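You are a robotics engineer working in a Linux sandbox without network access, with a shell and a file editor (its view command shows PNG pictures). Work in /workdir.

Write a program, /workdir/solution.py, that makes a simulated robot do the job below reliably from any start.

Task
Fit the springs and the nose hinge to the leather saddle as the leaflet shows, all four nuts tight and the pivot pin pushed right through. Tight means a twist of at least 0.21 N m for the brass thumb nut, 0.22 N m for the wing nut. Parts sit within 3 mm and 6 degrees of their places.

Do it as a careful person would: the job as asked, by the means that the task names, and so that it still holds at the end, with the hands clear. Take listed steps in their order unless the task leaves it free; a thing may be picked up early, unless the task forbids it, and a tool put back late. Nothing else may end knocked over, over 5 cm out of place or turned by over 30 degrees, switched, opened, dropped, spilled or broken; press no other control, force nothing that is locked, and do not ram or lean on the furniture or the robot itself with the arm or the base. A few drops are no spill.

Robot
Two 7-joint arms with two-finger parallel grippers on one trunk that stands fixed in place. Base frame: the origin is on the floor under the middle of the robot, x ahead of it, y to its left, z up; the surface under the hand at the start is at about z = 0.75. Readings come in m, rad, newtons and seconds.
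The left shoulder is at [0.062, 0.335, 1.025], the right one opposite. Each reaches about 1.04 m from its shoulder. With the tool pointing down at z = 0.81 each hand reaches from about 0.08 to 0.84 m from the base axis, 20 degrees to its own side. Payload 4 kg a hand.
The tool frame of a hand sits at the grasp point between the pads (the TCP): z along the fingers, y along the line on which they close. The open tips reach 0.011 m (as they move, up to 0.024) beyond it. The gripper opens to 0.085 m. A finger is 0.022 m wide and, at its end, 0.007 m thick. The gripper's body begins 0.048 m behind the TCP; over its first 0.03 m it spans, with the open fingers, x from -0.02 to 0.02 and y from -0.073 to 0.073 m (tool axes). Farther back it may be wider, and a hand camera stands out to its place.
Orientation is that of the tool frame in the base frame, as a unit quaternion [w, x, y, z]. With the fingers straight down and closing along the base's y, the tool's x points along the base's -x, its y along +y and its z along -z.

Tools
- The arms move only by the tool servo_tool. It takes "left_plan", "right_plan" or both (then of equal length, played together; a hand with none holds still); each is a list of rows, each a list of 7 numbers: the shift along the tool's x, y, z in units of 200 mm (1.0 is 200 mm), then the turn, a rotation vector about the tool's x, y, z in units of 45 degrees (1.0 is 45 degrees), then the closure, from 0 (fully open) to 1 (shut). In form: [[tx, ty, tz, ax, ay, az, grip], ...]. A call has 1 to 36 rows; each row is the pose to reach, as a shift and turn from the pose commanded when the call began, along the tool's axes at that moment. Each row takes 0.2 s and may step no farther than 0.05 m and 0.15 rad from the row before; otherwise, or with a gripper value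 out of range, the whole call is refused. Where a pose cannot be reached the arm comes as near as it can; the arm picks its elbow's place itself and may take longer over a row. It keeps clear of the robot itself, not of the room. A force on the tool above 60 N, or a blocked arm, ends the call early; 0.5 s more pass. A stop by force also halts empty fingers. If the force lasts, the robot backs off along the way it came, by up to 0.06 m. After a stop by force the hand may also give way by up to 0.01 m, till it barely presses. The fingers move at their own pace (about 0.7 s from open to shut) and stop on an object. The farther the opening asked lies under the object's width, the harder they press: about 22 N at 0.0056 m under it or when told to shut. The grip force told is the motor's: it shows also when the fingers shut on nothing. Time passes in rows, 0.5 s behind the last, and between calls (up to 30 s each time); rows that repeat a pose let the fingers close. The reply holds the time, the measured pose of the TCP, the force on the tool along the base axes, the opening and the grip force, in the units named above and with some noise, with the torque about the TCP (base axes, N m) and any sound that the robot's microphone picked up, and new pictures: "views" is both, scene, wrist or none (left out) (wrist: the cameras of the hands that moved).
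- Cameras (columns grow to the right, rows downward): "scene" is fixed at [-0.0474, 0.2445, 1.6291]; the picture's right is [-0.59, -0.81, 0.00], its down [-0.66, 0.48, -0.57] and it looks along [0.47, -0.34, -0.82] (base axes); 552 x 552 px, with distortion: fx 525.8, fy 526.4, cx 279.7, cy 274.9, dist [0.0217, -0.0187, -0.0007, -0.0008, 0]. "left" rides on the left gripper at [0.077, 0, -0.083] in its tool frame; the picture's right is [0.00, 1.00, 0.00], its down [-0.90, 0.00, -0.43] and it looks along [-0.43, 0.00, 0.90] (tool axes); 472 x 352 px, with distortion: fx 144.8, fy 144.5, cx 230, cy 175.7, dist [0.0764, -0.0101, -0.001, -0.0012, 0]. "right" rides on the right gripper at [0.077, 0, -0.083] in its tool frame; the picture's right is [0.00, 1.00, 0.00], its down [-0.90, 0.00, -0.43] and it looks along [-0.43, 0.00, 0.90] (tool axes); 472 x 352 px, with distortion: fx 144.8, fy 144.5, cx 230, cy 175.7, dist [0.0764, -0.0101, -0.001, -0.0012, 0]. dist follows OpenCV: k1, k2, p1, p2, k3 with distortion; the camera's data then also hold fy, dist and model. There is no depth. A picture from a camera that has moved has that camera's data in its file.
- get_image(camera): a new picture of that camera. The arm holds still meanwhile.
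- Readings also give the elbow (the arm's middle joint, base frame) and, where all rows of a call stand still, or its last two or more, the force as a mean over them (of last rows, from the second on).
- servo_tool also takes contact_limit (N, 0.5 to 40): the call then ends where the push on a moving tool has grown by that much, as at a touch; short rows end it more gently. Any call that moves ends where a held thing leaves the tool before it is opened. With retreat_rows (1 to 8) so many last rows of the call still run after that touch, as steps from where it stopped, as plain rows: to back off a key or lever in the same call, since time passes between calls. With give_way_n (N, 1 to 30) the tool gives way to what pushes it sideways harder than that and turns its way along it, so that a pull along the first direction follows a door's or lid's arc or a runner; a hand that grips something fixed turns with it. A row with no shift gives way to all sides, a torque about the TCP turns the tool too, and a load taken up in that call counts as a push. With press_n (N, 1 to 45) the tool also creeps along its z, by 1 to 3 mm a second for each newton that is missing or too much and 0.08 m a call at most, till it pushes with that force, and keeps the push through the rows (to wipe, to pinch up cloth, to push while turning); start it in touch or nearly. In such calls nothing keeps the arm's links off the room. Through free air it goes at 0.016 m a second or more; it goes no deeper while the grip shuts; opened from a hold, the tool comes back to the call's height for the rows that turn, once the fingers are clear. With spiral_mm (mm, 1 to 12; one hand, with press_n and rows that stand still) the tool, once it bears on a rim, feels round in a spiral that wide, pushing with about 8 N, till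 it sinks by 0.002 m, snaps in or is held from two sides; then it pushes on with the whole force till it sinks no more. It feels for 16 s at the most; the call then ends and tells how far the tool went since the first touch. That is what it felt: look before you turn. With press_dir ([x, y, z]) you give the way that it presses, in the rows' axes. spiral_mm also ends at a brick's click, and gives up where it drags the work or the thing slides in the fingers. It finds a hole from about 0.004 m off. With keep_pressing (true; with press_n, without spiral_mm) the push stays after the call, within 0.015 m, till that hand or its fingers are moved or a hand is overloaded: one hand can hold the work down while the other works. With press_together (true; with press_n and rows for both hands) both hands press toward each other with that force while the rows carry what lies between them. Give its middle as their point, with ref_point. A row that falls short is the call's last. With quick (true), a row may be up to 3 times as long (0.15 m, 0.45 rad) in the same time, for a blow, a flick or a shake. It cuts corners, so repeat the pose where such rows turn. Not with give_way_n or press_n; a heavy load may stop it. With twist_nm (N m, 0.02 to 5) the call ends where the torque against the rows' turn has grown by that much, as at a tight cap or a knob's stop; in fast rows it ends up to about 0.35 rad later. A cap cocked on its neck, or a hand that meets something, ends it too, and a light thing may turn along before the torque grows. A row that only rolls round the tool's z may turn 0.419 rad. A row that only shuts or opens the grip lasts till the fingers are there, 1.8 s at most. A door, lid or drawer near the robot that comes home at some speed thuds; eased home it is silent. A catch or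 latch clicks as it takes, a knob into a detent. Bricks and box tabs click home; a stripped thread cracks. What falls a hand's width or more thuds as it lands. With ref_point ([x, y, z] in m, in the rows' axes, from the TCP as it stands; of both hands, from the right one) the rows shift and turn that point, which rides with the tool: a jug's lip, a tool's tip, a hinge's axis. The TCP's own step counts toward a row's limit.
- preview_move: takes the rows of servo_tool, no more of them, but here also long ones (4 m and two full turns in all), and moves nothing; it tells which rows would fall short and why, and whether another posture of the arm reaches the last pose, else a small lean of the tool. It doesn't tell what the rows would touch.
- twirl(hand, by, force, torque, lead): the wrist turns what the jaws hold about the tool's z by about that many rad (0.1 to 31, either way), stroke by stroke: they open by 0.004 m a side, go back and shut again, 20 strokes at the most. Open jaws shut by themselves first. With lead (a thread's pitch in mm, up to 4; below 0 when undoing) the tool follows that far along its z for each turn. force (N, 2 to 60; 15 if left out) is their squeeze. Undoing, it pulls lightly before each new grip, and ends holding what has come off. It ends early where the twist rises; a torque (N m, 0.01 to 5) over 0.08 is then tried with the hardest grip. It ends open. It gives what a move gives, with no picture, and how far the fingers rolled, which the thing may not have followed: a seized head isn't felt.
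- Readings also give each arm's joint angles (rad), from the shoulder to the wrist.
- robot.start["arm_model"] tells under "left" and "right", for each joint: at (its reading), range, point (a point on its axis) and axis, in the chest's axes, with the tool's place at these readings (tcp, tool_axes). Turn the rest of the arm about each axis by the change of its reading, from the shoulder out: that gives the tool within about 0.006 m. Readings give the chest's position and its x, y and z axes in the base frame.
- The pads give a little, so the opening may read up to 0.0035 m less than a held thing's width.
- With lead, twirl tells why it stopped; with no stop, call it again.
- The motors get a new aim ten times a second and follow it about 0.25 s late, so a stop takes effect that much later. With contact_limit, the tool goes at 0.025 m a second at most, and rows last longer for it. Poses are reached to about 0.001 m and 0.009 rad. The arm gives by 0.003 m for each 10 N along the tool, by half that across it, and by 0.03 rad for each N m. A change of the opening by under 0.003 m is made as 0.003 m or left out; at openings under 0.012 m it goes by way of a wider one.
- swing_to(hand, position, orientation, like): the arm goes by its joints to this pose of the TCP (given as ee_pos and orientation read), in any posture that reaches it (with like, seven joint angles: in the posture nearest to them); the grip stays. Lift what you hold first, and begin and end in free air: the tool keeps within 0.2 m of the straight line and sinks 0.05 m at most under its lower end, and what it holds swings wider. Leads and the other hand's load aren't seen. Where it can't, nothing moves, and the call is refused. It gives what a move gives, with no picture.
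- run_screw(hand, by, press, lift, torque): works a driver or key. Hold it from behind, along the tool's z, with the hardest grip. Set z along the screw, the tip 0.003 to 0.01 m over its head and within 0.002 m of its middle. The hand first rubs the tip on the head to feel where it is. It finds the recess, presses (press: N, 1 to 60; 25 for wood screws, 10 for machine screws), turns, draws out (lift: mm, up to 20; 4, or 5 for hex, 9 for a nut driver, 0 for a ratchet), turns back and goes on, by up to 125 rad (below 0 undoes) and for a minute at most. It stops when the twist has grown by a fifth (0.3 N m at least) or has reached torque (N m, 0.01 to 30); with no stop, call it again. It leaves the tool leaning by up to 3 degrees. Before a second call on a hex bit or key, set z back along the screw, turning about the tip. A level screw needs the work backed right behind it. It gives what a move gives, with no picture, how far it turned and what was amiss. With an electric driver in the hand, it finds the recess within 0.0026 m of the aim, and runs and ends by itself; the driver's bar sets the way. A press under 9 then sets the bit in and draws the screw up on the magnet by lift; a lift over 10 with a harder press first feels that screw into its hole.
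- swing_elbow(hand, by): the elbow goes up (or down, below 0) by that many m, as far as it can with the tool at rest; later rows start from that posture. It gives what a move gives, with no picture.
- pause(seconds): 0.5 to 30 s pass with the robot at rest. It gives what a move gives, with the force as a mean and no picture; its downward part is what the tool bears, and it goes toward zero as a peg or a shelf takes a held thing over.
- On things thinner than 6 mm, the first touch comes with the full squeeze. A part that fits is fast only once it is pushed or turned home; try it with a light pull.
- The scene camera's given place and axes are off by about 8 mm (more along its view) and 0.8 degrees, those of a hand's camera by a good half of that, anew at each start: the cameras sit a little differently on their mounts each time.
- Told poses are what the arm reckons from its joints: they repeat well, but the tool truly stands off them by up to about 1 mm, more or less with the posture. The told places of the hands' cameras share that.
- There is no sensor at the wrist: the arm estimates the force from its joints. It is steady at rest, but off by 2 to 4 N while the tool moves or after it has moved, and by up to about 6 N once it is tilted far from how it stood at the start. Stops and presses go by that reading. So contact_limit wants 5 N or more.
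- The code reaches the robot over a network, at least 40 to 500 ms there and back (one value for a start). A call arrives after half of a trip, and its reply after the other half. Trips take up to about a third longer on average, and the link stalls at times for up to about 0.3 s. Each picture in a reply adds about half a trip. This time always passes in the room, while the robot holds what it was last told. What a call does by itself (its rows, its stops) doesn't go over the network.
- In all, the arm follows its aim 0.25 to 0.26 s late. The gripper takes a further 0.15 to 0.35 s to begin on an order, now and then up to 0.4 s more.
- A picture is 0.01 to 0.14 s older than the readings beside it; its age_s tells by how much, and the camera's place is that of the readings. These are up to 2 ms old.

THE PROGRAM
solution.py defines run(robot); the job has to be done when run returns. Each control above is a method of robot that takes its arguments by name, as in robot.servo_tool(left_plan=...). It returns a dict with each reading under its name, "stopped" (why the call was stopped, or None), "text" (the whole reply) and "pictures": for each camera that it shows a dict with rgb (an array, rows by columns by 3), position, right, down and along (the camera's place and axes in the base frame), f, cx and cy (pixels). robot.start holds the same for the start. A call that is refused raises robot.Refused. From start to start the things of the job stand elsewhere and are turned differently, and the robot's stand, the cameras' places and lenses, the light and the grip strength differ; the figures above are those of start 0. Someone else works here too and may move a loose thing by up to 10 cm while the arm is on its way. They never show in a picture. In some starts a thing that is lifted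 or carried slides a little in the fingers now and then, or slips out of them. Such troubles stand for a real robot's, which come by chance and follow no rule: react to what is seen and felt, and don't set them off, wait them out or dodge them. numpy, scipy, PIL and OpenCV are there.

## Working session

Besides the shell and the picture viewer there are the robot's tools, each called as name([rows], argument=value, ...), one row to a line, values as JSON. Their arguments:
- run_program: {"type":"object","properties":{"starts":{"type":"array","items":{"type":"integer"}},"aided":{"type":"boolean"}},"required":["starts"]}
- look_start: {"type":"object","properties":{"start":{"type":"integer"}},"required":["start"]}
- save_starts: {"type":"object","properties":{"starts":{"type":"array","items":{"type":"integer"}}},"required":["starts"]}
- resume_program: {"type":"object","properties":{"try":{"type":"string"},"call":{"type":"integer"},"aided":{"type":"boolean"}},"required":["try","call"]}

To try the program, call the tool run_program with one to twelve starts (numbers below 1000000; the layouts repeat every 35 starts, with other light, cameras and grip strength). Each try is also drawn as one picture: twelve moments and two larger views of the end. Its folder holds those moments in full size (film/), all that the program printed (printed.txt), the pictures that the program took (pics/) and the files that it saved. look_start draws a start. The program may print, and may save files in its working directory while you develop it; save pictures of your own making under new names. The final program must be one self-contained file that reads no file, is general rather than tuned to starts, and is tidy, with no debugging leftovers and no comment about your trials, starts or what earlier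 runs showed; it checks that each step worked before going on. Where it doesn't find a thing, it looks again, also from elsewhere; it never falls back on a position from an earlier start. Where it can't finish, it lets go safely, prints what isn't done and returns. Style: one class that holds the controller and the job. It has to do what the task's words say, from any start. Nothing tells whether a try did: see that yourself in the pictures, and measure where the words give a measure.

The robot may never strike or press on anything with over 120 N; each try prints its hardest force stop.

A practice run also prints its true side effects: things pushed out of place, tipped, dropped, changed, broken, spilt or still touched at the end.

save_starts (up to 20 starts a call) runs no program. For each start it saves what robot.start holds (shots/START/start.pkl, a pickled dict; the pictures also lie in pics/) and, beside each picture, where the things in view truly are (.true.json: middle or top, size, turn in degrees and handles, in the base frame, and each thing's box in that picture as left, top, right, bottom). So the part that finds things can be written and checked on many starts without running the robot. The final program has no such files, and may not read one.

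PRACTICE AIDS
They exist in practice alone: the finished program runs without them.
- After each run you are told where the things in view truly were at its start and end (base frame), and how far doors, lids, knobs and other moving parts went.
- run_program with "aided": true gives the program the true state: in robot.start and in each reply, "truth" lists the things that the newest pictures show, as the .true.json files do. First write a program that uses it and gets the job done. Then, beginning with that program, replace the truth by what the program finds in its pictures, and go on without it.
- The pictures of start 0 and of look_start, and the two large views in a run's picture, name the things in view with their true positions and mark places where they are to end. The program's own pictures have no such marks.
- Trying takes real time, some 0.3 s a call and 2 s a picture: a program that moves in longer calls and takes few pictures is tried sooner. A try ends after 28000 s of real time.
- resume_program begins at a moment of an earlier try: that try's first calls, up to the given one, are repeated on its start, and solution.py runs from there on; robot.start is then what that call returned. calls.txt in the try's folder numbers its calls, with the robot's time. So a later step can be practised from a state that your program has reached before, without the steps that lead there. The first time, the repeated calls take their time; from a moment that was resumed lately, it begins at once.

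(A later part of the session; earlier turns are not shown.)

```bash
cd /workdir; cat src/e_plan.py tail.py; sort -t' ' -k2 -n /tmp/mon.log | tail -2
```

```text
# ---------------------------------------------------------------- planning grasps

def cloud_of(things, focus=None):
    """Points on things; away from the focus they are thinned out."""
    clouds = [np.zeros((1, 3))]
    for thing in things:
        skin, edges = apply(thing.pose, thing.kind.body.skin), apply(thing.pose, thing.kind.body.points)
        points = np.vstack([skin, edges[thing.kind.body.sharp]])
        close = np.zeros(len(points), bool) if focus is None else np.linalg.norm(points - focus, axis=1) < 0.07
        clouds += [points[close], points[~close][::7], apply(thing.pose, thing.kind.corners[::3])]
    return np.vstack(clouds)


def surroundings(things, focus):
    """What a hand has to keep clear of: well known ground, which the pads may come close to, and the rest."""
    ground = cloud_of([thing for thing in things if not thing.loose], focus)
    loose = cloud_of([thing for thing in things if thing.loose], focus)
    return Record(ground=ground, loose=loose, all=np.vstack([ground, loose]))


def room_round(pose, opening, points, load=None):
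    """The least distance of a hand and its load from the table and from points."""
    hand = hand_at(opening)
    shapes = [(hand.pads, pose), (hand.rest, pose)] + ([(load.part.kind.body, pose @ inverse(load.grasp))] if load else [])
    return min(min(gap_to(shape, at, points, 0.05), lowest(shape, at) - TABLE) for shape, at in shapes)


def way_out(pose):
    """The steepest way up that keeps a part between the pads untouched."""
    return unit(Z - pose[:3, 1] * pose[2, 1])


def tilt_cost(pose):
    tilt = tilt_of(pose)
    return 0.25 * tilt + 0.4 * max(0, tilt - 45) if tilt < 76 else np.inf


def crowding(arm, pose, width, spare, scene, ways, roll_room=0):
    """A cost for how tight it is to grip or let go at a pose and to leave along ways; infinite where it cannot be done."""
    hand = hand_at(width, width + spare)
    if lowest(hand.pads, pose) < TABLE + MM or lowest(hand.rest, pose) < TABLE + 4 * MM:
        return np.inf
    poses = [pose] + [shift(way * share) @ pose for way in ways for share in (0.4, 1)]
    if any(posture(arm, each, roll_room) is None for each in poses[::2]):
        return np.inf
    gap, beside = 10 * MM, gap_to(hand.pads, raised(pose, 4 * MM), scene.ground, 5 * MM)
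    for each in poses:
        if beside < 1.8 * MM or gap_to(hand.pads, each, scene.ground, 2 * MM) < MM:
            return np.inf
        gap = min(gap_to(hand.pads, each, scene.loose, gap), gap_to(hand.rest, each, scene.all, gap))
        if gap < 2.5 * MM:
            return np.inf
    wrist = pose[:3, 3] - arm.hand * pose[:3, 2]
    return 2 * (10 - gap / MM) + 3 * (5 - beside / MM) ** 2 + 200 * max(0, 0.24 - wrist[0])


def pad_placings(hold):
    """Tool poses, before any spin, at which the pads cover enough of a grip's bearing, with their costs."""
    corners = prism(plate(-PAD_HALF_WIDTH, PAD_HALF_WIDTH, -PAD_LENGTH, 0), 0, 0, 1)
    for tilt, across, depth in itertools.product(range(-170, 181, 10), range(-9, 10, 3), np.arange(1, 21, 1.25)):
        tips = tool_pose(hold.bearing.mean(0), 0, tilt) @ shift(across * MM, 0, depth * MM)
        x, _, z = apply(inverse(tips), hold.bearing).T
        inside = np.minimum(PAD_HALF_WIDTH - np.abs(x), np.minimum(-z, z + PAD_LENGTH))
        if (inside > 0).mean() > 0.45 and apply(tips, corners)[:, 2].min() >= hold.floor:
            cost = 30 * (inside <= 0).mean() - 4 * np.minimum(inside / MM, 5).mean() + 0.2 * (abs(across) + depth)
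            yield tips @ shift(0, 0, -tip_reach(hold.width)), cost


def rivets_in_sight(arm, pose):
    view = Record(**{**vars(arm.view), 'pose': pose @ inverse(arm.view.tool) @ arm.view.pose})
    pixels = project(view, apply(arm.saddle, RIVETS))
    return (in_picture(view, pixels) & (pixels[:, 1] < 195)).sum()


def eased(part_kind, grasp):
    """An upright part, leant on its foot so that the hand need not tilt so far."""
    fingers = grasp[:3, 2]
    pose = turn(unit(np.cross(fingers, -Z)), np.clip(angle_between(fingers, -Z) - 50, 0, part_kind.lean))
    return raised(pose, -apply(pose, part_kind.corners)[:, 2].min())


def best_goal(plan, goals, scene):
    """The cost, part pose and free fall of the easiest way to bring a grasped part to one of the goals."""
    arm, seat, grasp = plan.arm, plan.seat, plan.grasp
    if seat:
        steepest = 46 if seat.kind is SPRING else 31
        goals = [(cost + 3 * max(0, 12 - rivets_in_sight(arm, goal @ shift(seat.length * Z) @ grasp)), goal)
                 for cost, goal in goals if tilt_of(goal @ grasp) < steepest]
    else:
        leant = eased(plan.part.kind, grasp)
        goals = [(cost + 0.4 * angle_between(leant[:3, 2], Z), goal @ leant) if goal[2, 2] > 0.999 else (cost, goal)
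                 for cost, goal in goals]
    best = np.inf, None, 0
    for cost, goal in sorted(((cost + tilt_cost(goal @ grasp), goal) for cost, goal in goals), key=first):
        for fall in np.arange(0, seat.free_fall + 1e-6, 4 * MM) if seat else [0]:
            if cost + 0.15 * fall / MM < best[0]:
                pose = goal @ shift(fall * Z) @ grasp
                ways = [0.03 * way_out(pose)] + ([goal[:3, 2] * (seat.length + 0.012 - fall)] if seat else [])
                tight = crowding(arm, pose, plan.hold.width, 8 * MM, scene, ways, ROLL_ROOM if seat and seat.twist else 0)
                best = min(best, (cost + 0.15 * fall / MM + tight, goal, fall), key=first)
    return best


def with_turning(goals, tool, grasp):
    """The goals, made dearer by how far the hand has to turn for them."""
    return [(cost + 0.03 * np.linalg.norm(step_between(tool, goal @ grasp)[3:]), goal) for cost, goal in goals]


def grasps_of(part, ground, threaded):
    """Ways to put the pads on a part: a cost, the grip, the tool's pose, and that pose in the part's frame."""
    for hold in part.kind.grips:
        poses = [part.pose if part.kind.period else unrolled(part.pose)]
        if part.kind.reversible:
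            poses.append(poses[0] @ shift(part.kind.middle) @ ON_HEAD @ shift(-part.kind.middle))
        rolls = not hold.sure and abs(part.pose[2, 0]) > 0.8
        if rolls:
            poses = [unrolled(part.pose)]
        hold.placings = hold.placings or list(pad_placings(hold))
        for placing, cost in hold.placings:
            if threaded and (placing[2, 2] > -0.9999 or abs(placing[0, 3]) > 0.1 * MM):
                continue
            if len(hold.spins) > 2:
                pairs = [(pose @ turn(Z, spin), placing) for pose in poses for spin in hold.spins]
            else:
                middle = shift(hold.bearing.mean(0))
                pairs = [(pose, hold.frame @ middle @ turn(Z, spin) @ inverse(middle) @ placing)
                         for pose in poses for spin in hold.spins]
            for pose, grasp in pairs:
                pick = pose @ grasp
                height = lowest(hand_at(hold.width).pads, pick) - ground if pick[2, 2] < -0.24 else 0
                if height > 0:
                    yield cost + tilt_cost(pick) + 20 * (not hold.sure) + rolls * (4 * height / MM + tilt_cost(pick) * 3), hold, pick, grasp


def plan_transfer(arm, part, goals, others, seat=None):
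    """The easiest way for an arm to take a part and bring it to one of the goals (cost, pose); None if there is none."""
    threaded = bool(seat and seat.twist)
    if not goals or threaded and part.pose[2, 2] < 0.998:
        return None
    here = surroundings(others, middle_of(part))
    there = surroundings(others, goals[0][1][:3, 3] if seat else None)
    itself = cloud_of([part], middle_of(part))
    ground = min(foot_of(part), surface_under(middle_of(part)[None], others)[0])
    options, endings = [], {}
    for cost, hold, pick, grasp in grasps_of(part, ground, threaded):
        if grasp.tobytes() not in endings:
            held = eased(part.kind, grasp) @ grasp if goals[0][1][2, 2] > 0.999 and not seat else grasp
            endings[grasp.tobytes()] = Record(cost=min(tilt_cost(goal @ held) for _, goal in goals[:24]), goal=None)
        if hold.sure or not seat:
            options.append(Record(cost=cost, arm=arm, part=part, seat=seat, hold=hold, pick=pick, grasp=grasp,
                                  end=endings[grasp.tobytes()]))
    best = Record(cost=np.inf)
    for option in sorted(options, key=lambda option: option.cost + option.end.cost):
        end, pick, width = option.end, option.pick, option.hold.width
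        for spare, cramped in ((14 * MM, 0), (7 * MM, 12)):
            if option.cost + cramped + end.cost >= best.cost - 2:
                break
            cost = option.cost + cramped + crowding(arm, pick, width, spare, here, [0.035 * way_out(pick)])
            if cost < best.cost and gap_to(hand_at(width + spare).rest, pick, itself) > 2 * MM:
                if end.goal is None:
                    end.cost, end.goal, _ = best_goal(option, goals, there)
                if cost + end.cost < best.cost:
                    best = Record(**{**vars(option), 'cost': cost + end.cost, 'spare': spare})
    if best.cost == np.inf:
        return None
    _, best.goal, best.fall = best_goal(best, with_turning(goals, best.pick, best.grasp), there)
    return best


def seat_goals(arm, seat):
    period = 15 if seat.twist else seat.kind.period or 15
    return [(0, arm.saddle @ seat.pose @ turn(Z, spin)) for spin in range(0, 360, period)]


def stance(part_kind):
    """How a part has to lie to be taken straight to its seat."""
    return ON_SIDE if part_kind is PIN else np.eye(4)


def reaches_seat(arm, seat, others):
    """Whether an arm could fill a seat if the part were handed to it."""
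    handed = Record(kind=seat.kind, pose=shift(0.4, 0.4 * SIDES[arm.side], TABLE + 0.12) @ stance(seat.kind))
    return plan_transfer(arm, handed, seat_goals(arm, seat), others, seat) is not None


def neighbours_of(part, others):
    """The loose parts that may be in the way of taking a part, the nearest first."""
    skin = cKDTree(cloud_of([part])[1:])
    gaps = [(skin.query(cloud_of([other])[1:])[0].min(), other) for other in others if other.loose and other.kind.grips]
    return [other for gap, other in sorted(gaps, key=first) if gap < 0.06]


def free_spots(part_kind, things, outline, arms, near):
    """Roomy places within an outline where a part can be put down, and picked up from above by one of the arms."""
    grid = level_grid(*np.c_[outline.min(0), outline.max(0)].ravel(), TABLE, 0.015).reshape(-1, 3)
    reach = np.linalg.norm((part_kind.corners - part_kind.middle)[:, :2], axis=1).max()
    reach = part_kind.radius if part_kind is PIN else reach
    grid[:, 2] = surface_under(grid, [thing for thing in things if thing.kind is BOARD], reach + 0.01)
    rooms, points = np.zeros(len(grid)), cloud_of(things)
    for level in np.unique(grid[:, 2]):
        standing = points[points[:, 2] > level + 3 * MM, :2]
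        rooms[grid[:, 2] == level] = cKDTree(standing).query(grid[grid[:, 2] == level, :2])[0] - reach
    costs = 300 * np.maximum(0, 0.045 - rooms) + 10 * np.linalg.norm(grid - near, axis=1)
    spots = []
    for k in np.argsort(costs):
        if (len(spots) < 8 and rooms[k] > 0.018 and cv2.pointPolygonTest(outline, tuple(grid[k, :2]), True) > reach
                and all(np.linalg.norm(grid[k] - spot) > 0.05 for _, spot in spots)
                and any(posture(arm, tool_pose(grid[k] + 0.1 * Z, 0)) is not None for arm in arms)):
            spots.append((costs[k] - costs.min(), grid[k]))
    return spots


def resting_goals(part_kind, attitude, spots):
    """Poses of a part in an attitude, turned any way about the vertical, on the spots."""
    goals = []
    for spin in (0,) if part_kind.period == 360 or abs(attitude[2, 2]) > 0.999 else (0, 180):
        pose = (unrolled(attitude) if part_kind.period == 0 or part_kind is WING_NUT else attitude) @ turn(Z, spin)
        pose = shift(-apply(pose, part_kind.middle)) @ pose
        pose = raised(pose, -apply(pose, part_kind.corners)[:, 2].min())
        goals += [(cost, shift(spot) @ turn(Z, yaw) @ pose) for cost, spot in spots for yaw in range(0, 360, 30)]
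    return sorted(goals, key=first)


def handy_goals(part_kind, goals, others, arms):
    """Those goals at which a part is upright, or lies so that a hand can come from its top to stand it up."""
    points = cloud_of(others)

    def handy(goal):
        if goal[2, 2] > 0.9 or part_kind is PIN:
            return True
        pose = tool_pose(apply(goal, part_kind.middle), heading(-goal[:, 2]), -35) @ shift(-0.03 * Z)
        return any(posture(arm, pose) is not None for arm in arms) and gap_to(hand_at(0.05).rest, pose, points) > 5 * MM

    return [(cost, goal) for cost, goal in goals if handy(goal)]


# ================= development wrapper (not part of the final program)
import pickle, time, traceback, base64, os
FIRST=0
np.set_printoptions(suppress=True, linewidth=200, precision=1)
KINDS={k.name:k for k in list(globals().values()) if isinstance(k,Record) and hasattr(k,'grips')}
TN={'leather washer':'thick leather washer','spacer':'hinge spacer','spring':'coil spring','cross bar':'spring cross bar','thumb nut':'brass thumb nut'}
LOG=open('log.txt','w'); DEV=Record(calls=0,clock=0,truth=[],pics=0,t0=time.time()); _print=print
def log(*a): _print(f'{DEV.calls} {DEV.clock:.0f}',*a,file=LOG,flush=True)
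def print(*a): log('!!',*a)
class Spy:
    def __init__(s,r): s.r=r; s.start=r.start; s.Refused=r.Refused
    def __getattr__(s,n):
        def call(**k):
            if time.time()-DEV.t0>7200: raise TimeoutError('dev time cap')
            DEV.calls+=1
            try: r=getattr(s.r,n)(**k)
            except s.Refused as e: log('  refused',n,e); raise
            DEV.clock=r.get('clock',DEV.clock)
            if r.get('truth'): DEV.truth=r['truth']
            if r['stopped'] and "row's line" not in r['stopped']: log('  stop',n,r['stopped'][:150])
            if n=='twirl': log('  twirl',k['torque'],[l for l in r['text'].split('\n') if not l.startswith(('left','right','chest','clock'))])
            return r
        return call
def err(kind,pose):
    L=[t for t in DEV.truth if t['name']==TN.get(kind.name,kind.name)]; m=apply(pose,kind.middle)
    if not L: return ''
    t=min(L,key=lambda t:np.linalg.norm(t['centre']-m)); return f"err{(m-t['centre'])*1e3} truetilt {t.get('tilt')}"
SHOTS=open('views.pkl','wb')
def keep(tag,**k): pickle.dump(dict(k,tag=tag,call=DEV.calls),SHOTS); SHOTS.flush()
_fit=fit; _pih=part_in_hand; _pin=pinpoint
def fit(kind,pose,views,slack,*a,**k):
    r=_fit(kind,pose,views,slack,*a,**k); who=traceback.extract_stack(limit=5); name=[w.name for w in who if w.name not in('<genexpr>','best_spin','fit')][-1]
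    if name in('has_moved','is_seated','part_in_hand'):
        if name=='is_seated': log('  fit',name,f'{r.score:.2f}',step_between(pose@shift(kind.middle),r.pose@shift(kind.middle)),'pic',DEV.pics)
        keep(name,kind=kind.name,guess=pose,pose=r.pose,score=r.score,pics=[v.n for v in views])
    return r
def part_in_hand(kind,pose,view):
    r=_pih(kind,pose,view); keep('inhand',kind=kind.name,guess=pose,pose=r,pics=[view.n],tool=view.tool)
    log('  inhand',None if r is None else np.r_[(apply(r,kind.middle)-apply(pose,kind.middle))@view.tool[:3,:3]*1e3,angle_between(r[:3,2],pose[:3,2])],'pic',DEV.pics); return r
def pinpoint(part,views,others):
    r=_pin(part,views,others); log('  pinpoint',part.kind.name,f'{r.score:.2f}',middle_of(r)*1e3,f'tilt {angle_between(r.pose[:3,2],Z):.0f} roll {np.degrees(np.arcsin(.9999*r.pose[2,1])):.0f}',err(r.kind,r.pose),'pic',DEV.pics)
    keep('pinpoint',kind=r.kind.name,guess=part.pose,pose=r.pose,score=r.score,pics=[v.n for v in views],others=[(t.kind.name,t.pose,t.loose) for t in others]); return r
class Dev(SaddleFitter):
    def look(s,arm):
        v=super().look(arm); DEV.pics+=1; v.n=DEV.pics
        keep('view',n=v.n,picture=v.picture,side=arm.side,mount=arm.mount,grey=arm.grey,tool=v.tool,opening=float(v.opening),saddle=arm.saddle,truth=DEV.truth); return v
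    def survey(s):
        if STATE:
            st=pickle.loads(base64.b64decode(STATE)); s.outline=st['outline']; s.things=[thing_at(KINDS[n],p) for n,p in st['things']]
            for a,d in zip(s.arms,st['arms']): vars(a).update(d)
            for seat in s.seats[:st['k']]: seat.filled=seat.done=True
            for a in s.arms: s.look(a)
        else: super().survey()
        log('survey',len(s.things),[(a.saddle[:2,3]*1e3) for a in s.arms],f'real {time.time()-DEV.t0:.0f}')
    def prep(s):
        for n in range(22):
            L=[t for t in s.things if t.kind.grips and t.kind is not PIN and t.tries<7 and (t.lost or (abs(t.pose[2,2]) if t.kind.reversible else t.pose[2,2])<.97)]
            if not L: break
            t=L[0]; t.tries+=1; log('PREP',t.kind.name,t.tries)
            try:
                p=s.prepare(t,None,(0,0,30,-30)[t.tries%4])
                if abs(t.pose[2,2])<.99 or t.pose[2,2]<0 and not t.kind.reversible: s.take(p); s.put_down(p.arm,p.goal)
            except s.setbacks as e: print(e); s.withdraw()
    def take_stock(s,views):
        import fcntl
        with open(f'/tmp/stock{os.getpid()%2}.lock','w') as f: fcntl.flock(f,fcntl.LOCK_EX); super().take_stock(views)
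    def fill(s,seat):
        k=[x is seat for x in s.seats].index(True)
        if k<FIRST: return
        if seat.done: return
        pickle.dump(dict(k=k,calls=DEV.calls,clock=DEV.clock,outline=s.outline,things=[(t.kind.name,t.pose) for t in s.things],arms=[{n:v for n,v in vars(a).items() if n!='view'} for a in s.arms]),open(f'state{k}.pkl','wb'))
        if STOP==0: s.prep()
        if k>=STOP: raise RuntimeError('dev stop')
        log('SEAT',k,seat.name,f'real {time.time()-DEV.t0:.0f}'); super().fill(seat)
    def take(s,p):
        log('  plan',p.part.kind.name,p.arm.side,'seat' if p.seat else f'down {p.goal[:3,3]*1e3} {angle_between(p.goal[:3,2],Z):.0f}',f'tilt {angle_between(p.pick[:3,2],-Z):.0f}/{angle_between((p.goal@p.grasp)[:3,2],-Z):.0f} cost {p.cost:.0f} spare {p.spare*1e3:.0f} fall {p.fall*1e3:.0f} w{p.hold.width*1e3:.0f}')
        super().take(p); log('  held',f"{s.reading(p.arm,'grip_width')*1e3:.1f}",s.reading(p.arm,'gripper_force'))
    def push(s,arm,pose,*a,**k):
        c=DEV.calls; r=super().push(arm,pose,*a,**k); log('  push',traceback.extract_stack(limit=2)[0].name,f'short {r*1e3:.1f} calls {DEV.calls-c}',s.reading(arm,'contact_force')); return r
    def track_saddle(s,arm,view):
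        b=arm.saddle; super().track_saddle(arm,view); log('  saddle',step_between(b,arm.saddle)[[0,1,5]])
    def wrench(s,arm):
        c=DEV.calls; r=super().wrench(arm); log('  wrench',r,DEV.calls-c,s.reading(arm,'moment')[2]); return r
def run(robot):
    try: Dev(Spy(robot)).work()
    except Exception: print(traceback.format_exc()[-900:])
    log('END',f'real {time.time()-DEV.t0:.0f}')
22:54:00 2133/3984 20 14 213 14 195 14 196 15 225 14 235 14 228 14 227 14 240 14 345 14 211 
22:50:29 2149/3984 20 14 212 14 195 14 196 14 225 14 231 14 347 14 176 14 234 14 176 14 349 
```

```bash
cd /workdir; sed -n 274,310p src/f_job.py; echo ------; grep -n "SEAT 16" -A32 runs/034_start2/log.txt | cut -c1-260
```

```text
                thing.pose = seen.pose if seen.score > 0.2 else thing.pose
        others = self.scene(arm, part)
        found = pinpoint(part, [masking(view, [thing for thing in others if thing.kind.grips]) for view in views], others)
        part.lost = found.score < 0.2
        if part.lost:
            self.decoys.append(thing_at(DECOY, shift(middle_of(part))))
            raise RuntimeError(f'the {part.kind.name} is no longer where it was')
        part.steady = part.doubted and np.linalg.norm(middle_of(found) - middle_of(part)) < 5 * MM
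        part.pose, part.doubted = found.pose, False

    def is_seated(self, arm, seat, views):
        """Whether pictures show a part at its seat."""
        others = [thing for thing in self.scene(arm) if thing.kind.grips and not thing.loose]
        views = [masking(view, others) for view in views]
        goal = arm.saddle @ seat.pose
        seen = best_spin(seat.kind, goal, views, (1, 1, 2, 3, 3, 3))
        return (seen.score > 0.12 and np.linalg.norm(middle_of(seen) - apply(goal, seat.kind.middle)) < 3 * MM
                and angle_between(seen.pose[:3, 2], goal[:3, 2]) < 6)

    def look_at_seat(self, seat):
        views = self.look_at(seat.arm, apply(seat.arm.saddle @ seat.pose, seat.kind.middle))
        self.track_saddle(seat.arm, views[0])
        return views

    # ------------------------------------------------------------ handling parts

    def best_plan(self, part, goals_for, seat, favourite):
        plans = [plan_transfer(arm, part, goals_for(arm), self.scene(arm, part), seat) for arm in self.arms]
        return min(filter(None, plans), key=lambda plan: plan.cost + 30 * (plan.arm is not favourite), default=None)

    def plan_for(self, part, seat, favourite):
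        """A way to bring a part to its seat or, failing that, to lay it down so that it is handier."""
        plan = seat and self.best_plan(part, lambda arm: seat_goals(arm, seat), seat, favourite)
        if plan:
            return plan
        others, upright = self.scene(favourite, part), stance(part.kind)
        able = [arm for arm in self.arms if seat and reaches_seat(arm, seat, self.scene(arm, part))] or self.arms
------
182:746 1814 SEAT 16 thumb nut on the right long stud real 2159
183-757 1841   pinpoint thumb nut 0.52 [571.5 283.2 767.5] tilt 0 roll 0 err[ 0.5 -0.8  0.5] truetilt 0 pic 131
184-757 1841   plan thumb nut left down [526.6 198.4 760. ] 0 tilt 0/0 cost -14 spare 14 fall 0 w28
185-762 1861   push take short 0.1 calls 1 [-0.2  1.3  2.4]
186-764 1865   held 27.6 41.7
187-766 1867   inhand [-1.6  0.6  2.4  0.6] pic 133
188-769 1876   push put_down short 5.4 calls 2 [-1.3  0.1  3.4]
189-782 1907   pinpoint thumb nut 0.53 [526.6 196.9 767.5] tilt 0 roll -0 err[ 0.6 -2.1  0.5] truetilt 0 pic 136
190-782 1907   plan thumb nut right seat tilt 0/0 cost -15 spare 14 fall 0 w28
191-787 1919   push take short -0.1 calls 1 [-0.5 -0.8  1.1]
192-789 1923   held 27.9 41.1
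193-791 1925   refused swing_to it found no way there; nothing moved
194-792 1925   refused swing_to it found no way there; nothing moved
195-794 1930   refused swing_to it found no way there; nothing moved
196-797 1934   refused swing_to it found no way there; nothing moved
197-798 1934   refused swing_to it found no way there; nothing moved
198-803 1945   inhand [-0.6  1.7  0.5  2.3] pic 138
199-803 1945   saddle [-0.6 -1.2  0.1]
200-806 1951   push start_nut short 7.7 calls 2 [ 0.8 -3.7  0.6]
201-810 1957   push start_nut short 3.7 calls 2 [ 0.3 -0.6  1.1]
202-845 2068   stop servo_tool stopped in row 10 (right hand): the torque grew by the amount asked; the commanded pose is now the measured one
203-850 2080   stop servo_tool stopped in row 3 (right hand): the torque grew by the amount asked; the commanded pose is now the measured one
204-852 2084 !! thumb nut on the right long stud: the right hand did not get where it was sent.
205-854 2086 !! thumb nut on the right long stud: the right hand did not get where it was sent.
206-856 2089 !! thumb nut on the right long stud: the right hand did not get where it was sent.
207-865 2110   saddle [-0.5  0.7 -0. ]
208-869 2125   push regain_nut short -0.4 calls 1 [ 2.3 -2.7  1.4]
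209-873 2137   stop servo_tool stopped in row 2 (right hand): the torque grew by the amount asked; the commanded pose is now the measured one
210-875 2142 !! thumb nut on the right long stud: the right hand did not get where it was sent.
211-877 2145 !! thumb nut on the right long stud: the right hand did not get where it was sent.
212-879 2147 !! thumb nut on the right long stud: the right hand did not get where it was sent.
213-888 2166   saddle [ 0.1 -0.1 -0. ]
214-891 2178   push regain_nut short -0.5 calls 1 [ 3.1 -2.3  3.9]
```

```bash
cd /workdir; cat src/c_arm.py src/b_parts.py
```

```text
# ---------------------------------------------------------------- arms and hands

SIDES = {'left': 1, 'right': -1}
FULL_OPENING = 0.085
PAD_HALF_WIDTH, PAD_LENGTH = 0.011, 0.036


def tool_pose(position, yaw, tilt=0):
    """Fingers down, the camera toward yaw; a positive tilt lowers the camera's side."""
    return shift(position) @ turn(Z, yaw) @ turn(Y, tilt) @ turn(X, 180)


def tilt_of(pose):
    return angle_between(pose[:3, 2], -Z)


def plumb(pose):
    """The tool pose, turned the shortest way till the fingers point down."""
    return pose @ turn(unit(np.cross(pose[:3, 2], -Z)) @ pose[:3, :3], tilt_of(pose))


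def raised(pose, height):
    return shift(0, 0, height) @ pose


def tip_reach(opening):
    """How far the fingertips, which swing on links, stand beyond the TCP."""
    return np.sqrt(0.055 ** 2 - (opening / 2 - 0.006) ** 2) - 0.0306


@functools.cache
def hand_shape(narrow, wide):
    """The room that a hand and its wrist take while the opening (whole mm) goes from narrow to wide."""
    def finger(opening):
        y, z = opening / 2, tip_reach(opening * MM) / MM
        return [prism([(y, z), (y + 7.5, z), (y + 14, z - 37), (y, z - 37)], -11, 11, 0),
                prism([(y, z - 30), (y + 13, z - 28), (y + 31, z - 47), (y + 31, z - 58), (y, z - 52)], -14, 14, 0),
                prism([(y + 1, z - 39), (y + 14, z - 39), (y + 31, z - 51), (60 + y / 5, -60 - y * 0.7), (38, -90), (7, -80)],
                      -20, 20, 0)]

    links = [np.vstack(pair) for pair in zip(finger(narrow), finger(wide))]
    camera = apply(shift(77, 0, -83) @ turn(Y, -25), prism(plate(-15, 15, -18, 18), -32, 1))
    pieces = [link * [1, side, 1] for link in links for side in (1, -1)] + [
        prism(plate(-34, 34, -42, 42, 8, 8), -100, -60), camera, rod(47, -355, -100)[::2],
        prism(plate(0, 70, -47, 47), -185, -135), prism(plate(-56, 0, -16, 16), -130, -90)]
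    hulls = [ConvexHull(np.unique(piece, axis=0) * MM) for piece in pieces]
    corners = [hull.points[hull.vertices] for hull in hulls]
    planes = [np.unique(hull.equations.round(6), axis=0) for hull in hulls]
    return Record(**{name: Record(pieces=corners[which], planes=planes[which])
                     for name, which in (('pads', slice(2)), ('rest', slice(2, None)), ('in_view', slice(7)))})


def hand_at(narrow, wide=None):
    return hand_shape(round(float(narrow) / MM), round(float(wide or narrow) / MM))


def gap_to(shape, pose, points, enough=0.03):
    """The least distance, up to enough, from points to a shape of convex pieces at a pose."""
    local = apply(inverse(pose), points)
    corners = np.vstack(shape.pieces)
    local = local[((local > corners.min(0) - enough) & (local < corners.max(0) + enough)).all(1)]
    for piece, faces in zip(shape.pieces, shape.planes):
        near = local[((local > piece.min(0) - enough) & (local < piece.max(0) + enough)).all(1)]
        if len(near):
            enough = min(enough, (near @ faces[:, :3].T + faces[:, 3]).max(1).min())
    return enough


def lowest(shape, pose):
    return apply(pose, np.vstack(shape.pieces))[:, 2].min()


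def arm_figures(start, side):
    """An arm as two links between a ball shoulder and a ball wrist, each of which turns about z, y and z."""
    model = start['arm_model'][side]
    points = np.array(model['point'])
    shoulder = np.r_[points[0, :2], points[1, 2]]
    return Record(side=side, shoulder=shoulder + start['chest position'],
                  upper=np.linalg.norm(points[3] - shoulder), lower=np.linalg.norm(points[5] - points[3]),
                  hand=np.linalg.norm(model['tcp'] - points[5]), limits=np.degrees(model['range'])[:, 1],
                  signs=np.array([-SIDES[side], 1, SIDES[side], 1, SIDES[side], 1, SIDES[side]]))


def ball_angles(turns, branch):
    """The z-y-z angles of rotation matrices; branch gives the sign of the middle one."""
    return np.degrees(np.c_[np.arctan2(branch * turns[:, 1, 2], branch * turns[:, 0, 2]),
                            branch * np.arccos(np.clip(turns[:, 2, 2], -1, 1)),
                            np.arctan2(branch * turns[:, 2, 1], -branch * turns[:, 2, 0])])


def posture(arm, pose, roll_room=0):
    """Easy joint angles for a tool pose, leaving the last joint roll_room to turn on; None if out of reach."""
    span = pose[:3, 3] - arm.hand * pose[:3, 2] - arm.shoulder
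    length = np.linalg.norm(span)
    if not 0.27 < length < arm.upper + arm.lower - 0.012:
        return None
    along = span / length
    up = unit(Z - along * along[2])
    swivel = np.tile(np.arange(-20, 71, 15), 2)
    branch = np.repeat([1, -1], len(swivel) // 2)
    foot = (arm.upper ** 2 - arm.lower ** 2 + length ** 2) / (2 * length)
    outward = (np.outer(np.cos(np.radians(swivel)), up)
               - np.outer(np.sin(np.radians(swivel)), SIDES[arm.side] * np.cross(along, up)))
    elbow = along * foot + outward * np.sqrt(arm.upper ** 2 - foot ** 2)
    upper, lower = unit(elbow), unit(span - elbow)
    hinge = unit(np.cross(upper, lower))
    at_shoulder = np.stack([np.cross(hinge, upper), hinge, upper], 2)
    at_wrist = np.stack([np.cross(hinge, lower), hinge, lower], 1) @ pose[:3, :3] * [-1, -1, 1]
    joints = np.c_[ball_angles(at_shoulder, np.where(at_shoulder[:, 2, 0] < 0, 1, -1)),
                   np.full(len(swivel), angle_between(upper[0], lower[0])), ball_angles(at_wrist, branch)]
    allowed = (np.abs(joints) < arm.limits - 7).all(1) & (joints[:, 6] + roll_room < arm.limits[6] - 7)
    strain = (np.abs(swivel - 10) + 2 * np.maximum(0, 25 - np.abs(joints[:, 5]))
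              + np.maximum(0, np.abs(joints[:, 4]) - 60))
    return joints[np.where(allowed, strain, np.inf).argmin()] if allowed.any() else None


def tool_at(arm, joints):
    """The tool pose for joint angles."""
    pose = shift(arm.shoulder)
    for axis, angle, link in zip((Z, Y, Z, Y, Z, Y, Z), joints, (0, 0, arm.upper, arm.lower, 0, 0, arm.hand)):
        pose = pose @ turn(axis, angle) @ shift(0, 0, link)
    return pose @ turn(Z, 180)


def line(a, b, count):
    """Evenly spaced poses after a, up to b."""
    step = step_between(a, b)
    return [a @ nudge(step * (i + 1) / count) for i in range(count)]


def leaning_out(arm, pose, degrees):
    """The pose turned about the TCP so that the wrist comes toward the shoulder."""
    axis = unit(np.cross(pose[:3, 3] - arm.shoulder, Z))
    return pose @ turn(axis @ pose[:3, :3], degrees)


def reachable(arm, pose, roll_room=0):
    """The pose, leaned and drawn toward or away from the shoulder as little as lets the arm take it; else None."""
    outward = unit((pose[:3, 3] - arm.hand * pose[:3, 2] - arm.shoulder) * [1, 1, 0])
    for distance, lean in itertools.product(sorted(np.arange(-0.3, 0.21, 0.02), key=abs), (0, 10, 20)):
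        option = leaning_out(arm, shift(outward * distance) @ pose, lean)
        if posture(arm, option, roll_room) is not None:
            return option
    return None


def at_level(arm, pose, level, roll_room=0):
    """The pose lifted to a level, if it is lower and the arm can get there."""
    lifted = reachable(arm, raised(pose, level - pose[2, 3]), roll_room) if level > pose[2, 3] else None
    return pose if lifted is None else lifted
# ---------------------------------------------------------------- the kit

COLOURS = ['iron', 'steel', 'leather', 'red', 'brass', 'wood']


def patch(low, high, first=0, last=0):
    """Points (mm, across and up) at which a pad can bear on a part."""
    across, up = np.meshgrid(np.linspace(first, last, 1 + int(last - first) // 3), np.linspace(low, high, 12))
    return np.c_[across.ravel(), np.zeros(across.size), up.ravel()] * MM


def grip(width, bearing, floor=-99, spins=range(0, 360, 15), frame=np.eye(4), least=None):
    """A way to hold a part: spins are turns about its upright, floor is how low the pads may reach on it.

    Least is given where the part may turn between the pads to that smaller width.
    """
    return Record(width=width * MM, bearing=bearing, floor=floor * MM, spins=spins, frame=frame,
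                  sure=least is None, least=(least or width) * MM, placings=None)


def kind(name, colour, pieces, marks=(), grips=(), period=0, reversible=False, rests=(), lean=0, spacing=2.0):
    """A sort of part, drawn as it is fitted, with its origin underneath.

    It looks the same after a turn by period about its upright (0: after any turn).
    Rests are the attitudes other than upright in which it can lie. Let go with no more than lean, it rights itself.
    """
    body = solid(pieces, marks, spacing)
    corners = np.vstack(body.pieces)
    middle = (corners.min(0) + corners.max(0)) / 2
    return Record(name=name, colour=COLOURS.index(colour), body=body, grips=grips, period=period, reversible=reversible,
                  rests=[np.eye(4), *rests], lean=lean, corners=corners, middle=middle,
                  radius=np.linalg.norm(corners - middle, axis=1).max())


ON_SIDE, ON_EDGE, ON_HEAD = turn(Y, 90), turn(X, 90), turn(Y, 180)
WING = np.array([(6, 1.7), (12, 2.8), (19, 11.3), (19, 17.6), (16.7, 21), (11.3, 20.5), (6, 9.5)])
EAR = plate(-66.3, -40.9, 0, 28, 0, 3)

WASHER = kind('leather washer', 'leather', [rod(13.75, 0, 6)], bore(4.7, 0, 6),
              [grip(28.1, patch(0, 6))], reversible=True, rests=[turn(Y, 25), ON_SIDE], lean=35)
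SPACER = kind('spacer', 'steel', [rod(8.2, 0, 11)], bore(4.7, 0, 11),
              [grip(16.5, patch(0, 11)), grip(11.3, patch(-7, 7, -7, 7), spins=(0, 180), frame=shift(5.5 * MM * Z) @ ON_EDGE)],
              reversible=True, rests=[ON_SIDE], lean=33)
HINGE = kind('nose hinge', 'iron',
             [prism(plate(-70.2, 73.4, -18.7, 18.7, 4, 4), 0, 4), prism(EAR, 14.6, 18.6, 1), prism(EAR, -18.6, -14.6, 1),
              prism(plate(-70.2, -66.6, -14, 14), 1, 7), prism(plate(-41.2, -38, -14, 14), 1, 7)],
             bore(4.7, 0, 4) + bore(4.7, 0, 4, at=(55.6, 0))
             + bore(4.6, 14.6, 18.6, 1, (-53.6, 16.4)) + bore(4.6, -18.6, -14.6, 1, (-53.6, 16.4)),
             [grip(38, patch(0, 4, x - 9, x + 9), -8, (0, 180)) for x in (-10, 15)], period=360,
             rests=[ON_EDGE, turn(X, -90), turn(Y, 168)])
WING_NUT = kind('wing nut', 'steel', [rod(8.3, 0, 10.2), prism(WING, -1.8, 1.8, 0), prism(WING * [-1, 1], -1.8, 1.8, 0)],
                bore(4, 0, 10.2),
                [grip(16.5, patch(2, 10), 2, (90, 270)), grip(38, patch(10, 18, -6, 6), spins=(0, 180), least=16),
                 grip(21, patch(-9, 9, -6, 6), spins=(0, 180), frame=shift(10.5 * MM * Z) @ ON_EDGE, least=14)],
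                period=180, lean=27,
                rests=[turn(Y, pitch) @ turn(Z, roll) for pitch in (90, 55) for roll in (0, 25, -25)] + [turn(Y, 125), ON_HEAD])
BLOCK = kind('pivot block', 'red',
             [prism(plate(-11.85, 11.85, 0, 23.8, 3.8, 3.8), -13.1, 13.1, 0),
              prism(plate(-11.85, 11.85, 21, 53.8, 0, 4), -3.7, 3.7, 0)],
             bore(4.6, -13.1, 13.1, 0, (0, 12)) + bore(4.6, -3.7, 3.7, 0, (0, 43)),
             [grip(23.9, patch(31, 50, -3, 3), 27, (0, 180)), grip(8, patch(31, 50, -9, 9), 27, (90, 270))],
             period=180, rests=[ON_SIDE, ON_EDGE, turn(Y, 107)], lean=6)
PIN = kind('pivot pin', 'iron', [np.vstack([rod(3.9, 3, 49), rod(2.7, 0, 3)]), rod(8.3, 48, 67)], [],
           [grip(16.7, patch(49.5, 67), 49.5)], rests=[ON_SIDE])
SPRING = kind('spring', 'steel', [np.vstack([rod(17.8, 2.5, 63.5), rod(15.8, 0, 66)])],
              bore(14, 0, 66) + coil(17.8, 6, 60, 8.8, 3),
              [grip(37.6, patch(42, 62), 15)], reversible=True, rests=[ON_SIDE, turn(Y, 60)], lean=6)
CUP = kind('spring cup', 'iron', [rod(20.5, 7, 14), rod(11.5, 0, 8)], bore(4.7, 0, 14),
           [grip(41.2, patch(7, 14))], rests=[ON_SIDE, ON_HEAD, turn(Y, 30)], lean=20)
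BAR = kind('cross bar', 'iron',
           [prism(plate(-93.8, 93.8, -13.8, 13.8, 4, 4), 0, 5), prism(plate(-13.8, 13.8, 1, 31.5, 0, 3), -3.9, 3.9, 0)],
           bore(4.8, 0, 5, at=(-75, 0)) + bore(4.8, 0, 5, at=(75, 0)) + bore(4.4, -3.9, 3.9, 0, (0, 20.5)),
           [grip(8, patch(10, 28, -9, 9), 7, (90, 270))], period=180, rests=[ON_EDGE, turn(Y, 163)])
THUMB_NUT = kind('thumb nut', 'brass', [rod(13.7, 5, 15), rod(8.5, 0, 6)], bore(4, 0, 15),
                 [grip(27.7, patch(5, 15), 3)], rests=[ON_SIDE, ON_HEAD, turn(Y, 40)], lean=20)

BOARD = kind('board', 'wood', [prism(plate(-140, 140, -110, 110), 0, 10)], period=180, spacing=8)
RAILS = kind('rails', 'wood', [prism(plate(x - 5, x + 5, y - half, y + half), 10, 18)
                               for x, y, half in ((-45, -74, 21), (65, -74, 21), (-75, -9, 23), (5, -9, 23))]
             + [prism(plate(88, 114, y - 5, y + 5), 10, 31) for y in (45, 70)], period=360)
PEG = kind('peg', 'wood', [rod(8, 10, 17), rod(3, 16, 24)])
DECOY = kind('decoy', 'wood', [rod(8, 0, 2)])
LEAFLET = kind('leaflet', 'steel', [prism([(0, 0), (154, 266), (154, 0)], -212, 212, 1)], period=360, spacing=8)

# The saddle's origin is on the table under the middle between its long studs; x runs from the nose to the rear.
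PLATE_TOP = 46 * MM
RIVETS = np.insert(np.array([
    (-207.9, -20.0), (-197.0, -31.2), (-173.2, -36.6), (-144.1, -42.5), (-111.9, -51.1), (-82.8, -68.5),
    (-58.1, -96.5), (-31.2, -116.8), (0.5, -123.2), (28.2, -116.4), (49.5, -96.6), (62.5, -67.4), (66.5, -29.8),
    (67.1, 10.0), (65.5, 49.7), (57.1, 83.1), (39.7, 108.1), (15.0, 121.5), (-16.1, 121.9), (-45.4, 108.5),
    (-70.0, 81.1), (-96.8, 58.4), (-128.3, 46.3), (-159.0, 39.1), (-186.8, 34.6), (-204.0, 26.2)]), 2, 46.95, 1) * MM
NOSE_STUDS, NOSE_STUD_TOP = [(-78, 0), (-133.7, 0)], 77.2
LONG_STUDS, LONG_STUD_TOP = [(0, -75), (0, 75)], 147
CLEVIS_X = -187.8
RIM = [(-217, 18), (-200, 37), (-143, 48), (-112, 58), (-87, 73), (-62, 101), (-34, 122), (0, 129), (31, 122), (55, 100),
       (68, 69), (73, 20)]
SADDLE = kind('saddle', 'leather',
              [prism([(x, side * y) for x, y in RIM[a:b] for side in (1, -1)], 0, 46) for a, b in ((0, 4), (3, 5), (4, 12))]
              + [rod(4, 45, NOSE_STUD_TOP, at=stud) for stud in NOSE_STUDS]
              + [rod(radius, 45, top, at=stud) for stud in LONG_STUDS for radius, top in ((4, LONG_STUD_TOP), (21, 49))],
              period=360, spacing=8)

PITCH = 1.25 * MM
FIRST_TURN, ROLL_ROOM = 240, 295
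STROKES = {'wing nut': (180, 43 * MM), 'thumb nut': (240, 36 * MM)}


def screwed(pose, degrees):
    """The pose of a nut after it has been turned down its thread."""
    return pose @ turn(Z, -degrees) @ shift(-PITCH * degrees / 360 * Z)


def thing_at(part_kind, pose):
    """A thing on the table, with what has been learnt while handling it."""
    return Record(kind=part_kind, pose=pose, loose=bool(part_kind.grips) or part_kind is LEAFLET,
                  lost=False, doubted=False, steady=False, tries=0)


def seat(part_kind, where, place, height, length, hold_for, attitude=np.eye(4), twist=0):
    """Where a part belongs. It goes in along its own downward direction over length, and is held for the first hold_for."""
    return Record(kind=part_kind, name=f'{part_kind.name} {where}', pose=shift(np.r_[place, height] * MM) @ attitude,
                  length=length * MM, free_fall=(length - min(hold_for, length)) * MM, twist=twist,
                  filled=False, done=False, part=None, arm=None, grasp=None, to_go=0)


def leaflet_steps():
    """All seats, in the leaflet's order."""
    def on_nose(part_kind, height, hold_for=9, **extra):
        return [seat(part_kind, f'on the {which} nose stud', stud, height, NOSE_STUD_TOP - height, hold_for, **extra)
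                for which, stud in zip(('rear', 'front'), NOSE_STUDS)]

    def on_rear(part_kind, height, hold_for=9, **extra):
        return [seat(part_kind, f'on the {which} long stud', stud, height, LONG_STUD_TOP - height, hold_for, **extra)
                for which, stud in zip(('right', 'left'), LONG_STUDS)]

    return [*on_nose(WASHER, 46.3), *on_nose(SPACER, 52.3),
            seat(HINGE, 'on the nose studs', NOSE_STUDS[1], 63.3, NOSE_STUD_TOP - 63.3, 12),
            *on_nose(WING_NUT, 67.5, 99, twist=0.22),
            seat(BLOCK, 'in the clevis', (CLEVIS_X, 0), 67.5, 24, 23, turn(Z, 90)),
            seat(PIN, 'through the clevis', (CLEVIS_X, 29.3), 80, 48, 99, turn(X, 90)),
            *on_rear(SPRING, 49.3, 99), *on_rear(CUP, 111, 20), *on_rear(WASHER, 125),
            seat(BAR, 'on the long studs', (0, 0), 131, LONG_STUD_TOP - 131, 12, turn(Z, 90)),
            *on_rear(THUMB_NUT, 136.1, 99, twist=0.21)]
```

```bash
cd /workdir; sed -n 835,860p runs/034_start2/calls.txt | cut -c1-330
```

```text
835 2052.1 s servo_tool
836 2056.8 s servo_tool
837 2058.2 s servo_tool
838 2062.9 s servo_tool
839 2064.3 s servo_tool
840 2068.3 s servo_tool
841 2069.7 s servo_tool
842 2072.1 s servo_tool
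843 2076.8 s servo_tool
844 2078.6 s servo_tool
845 2079.9 s servo_tool
846 2081.3 s servo_tool
847 2083.7 s servo_tool
848 2085.5 s servo_tool
849 2086.5 s servo_tool
850 2088.1 s servo_tool
851 2089.2 s servo_tool
852 2100.1 s swing_to
853 2102.1 s servo_tool
854 2102.4 s get_image
855 2104.8 s servo_tool
856 2105.9 s servo_tool
857 2106.2 s get_image
858 2108.6 s servo_tool
859 2109.6 s servo_tool
860 2109.9 s get_image
```

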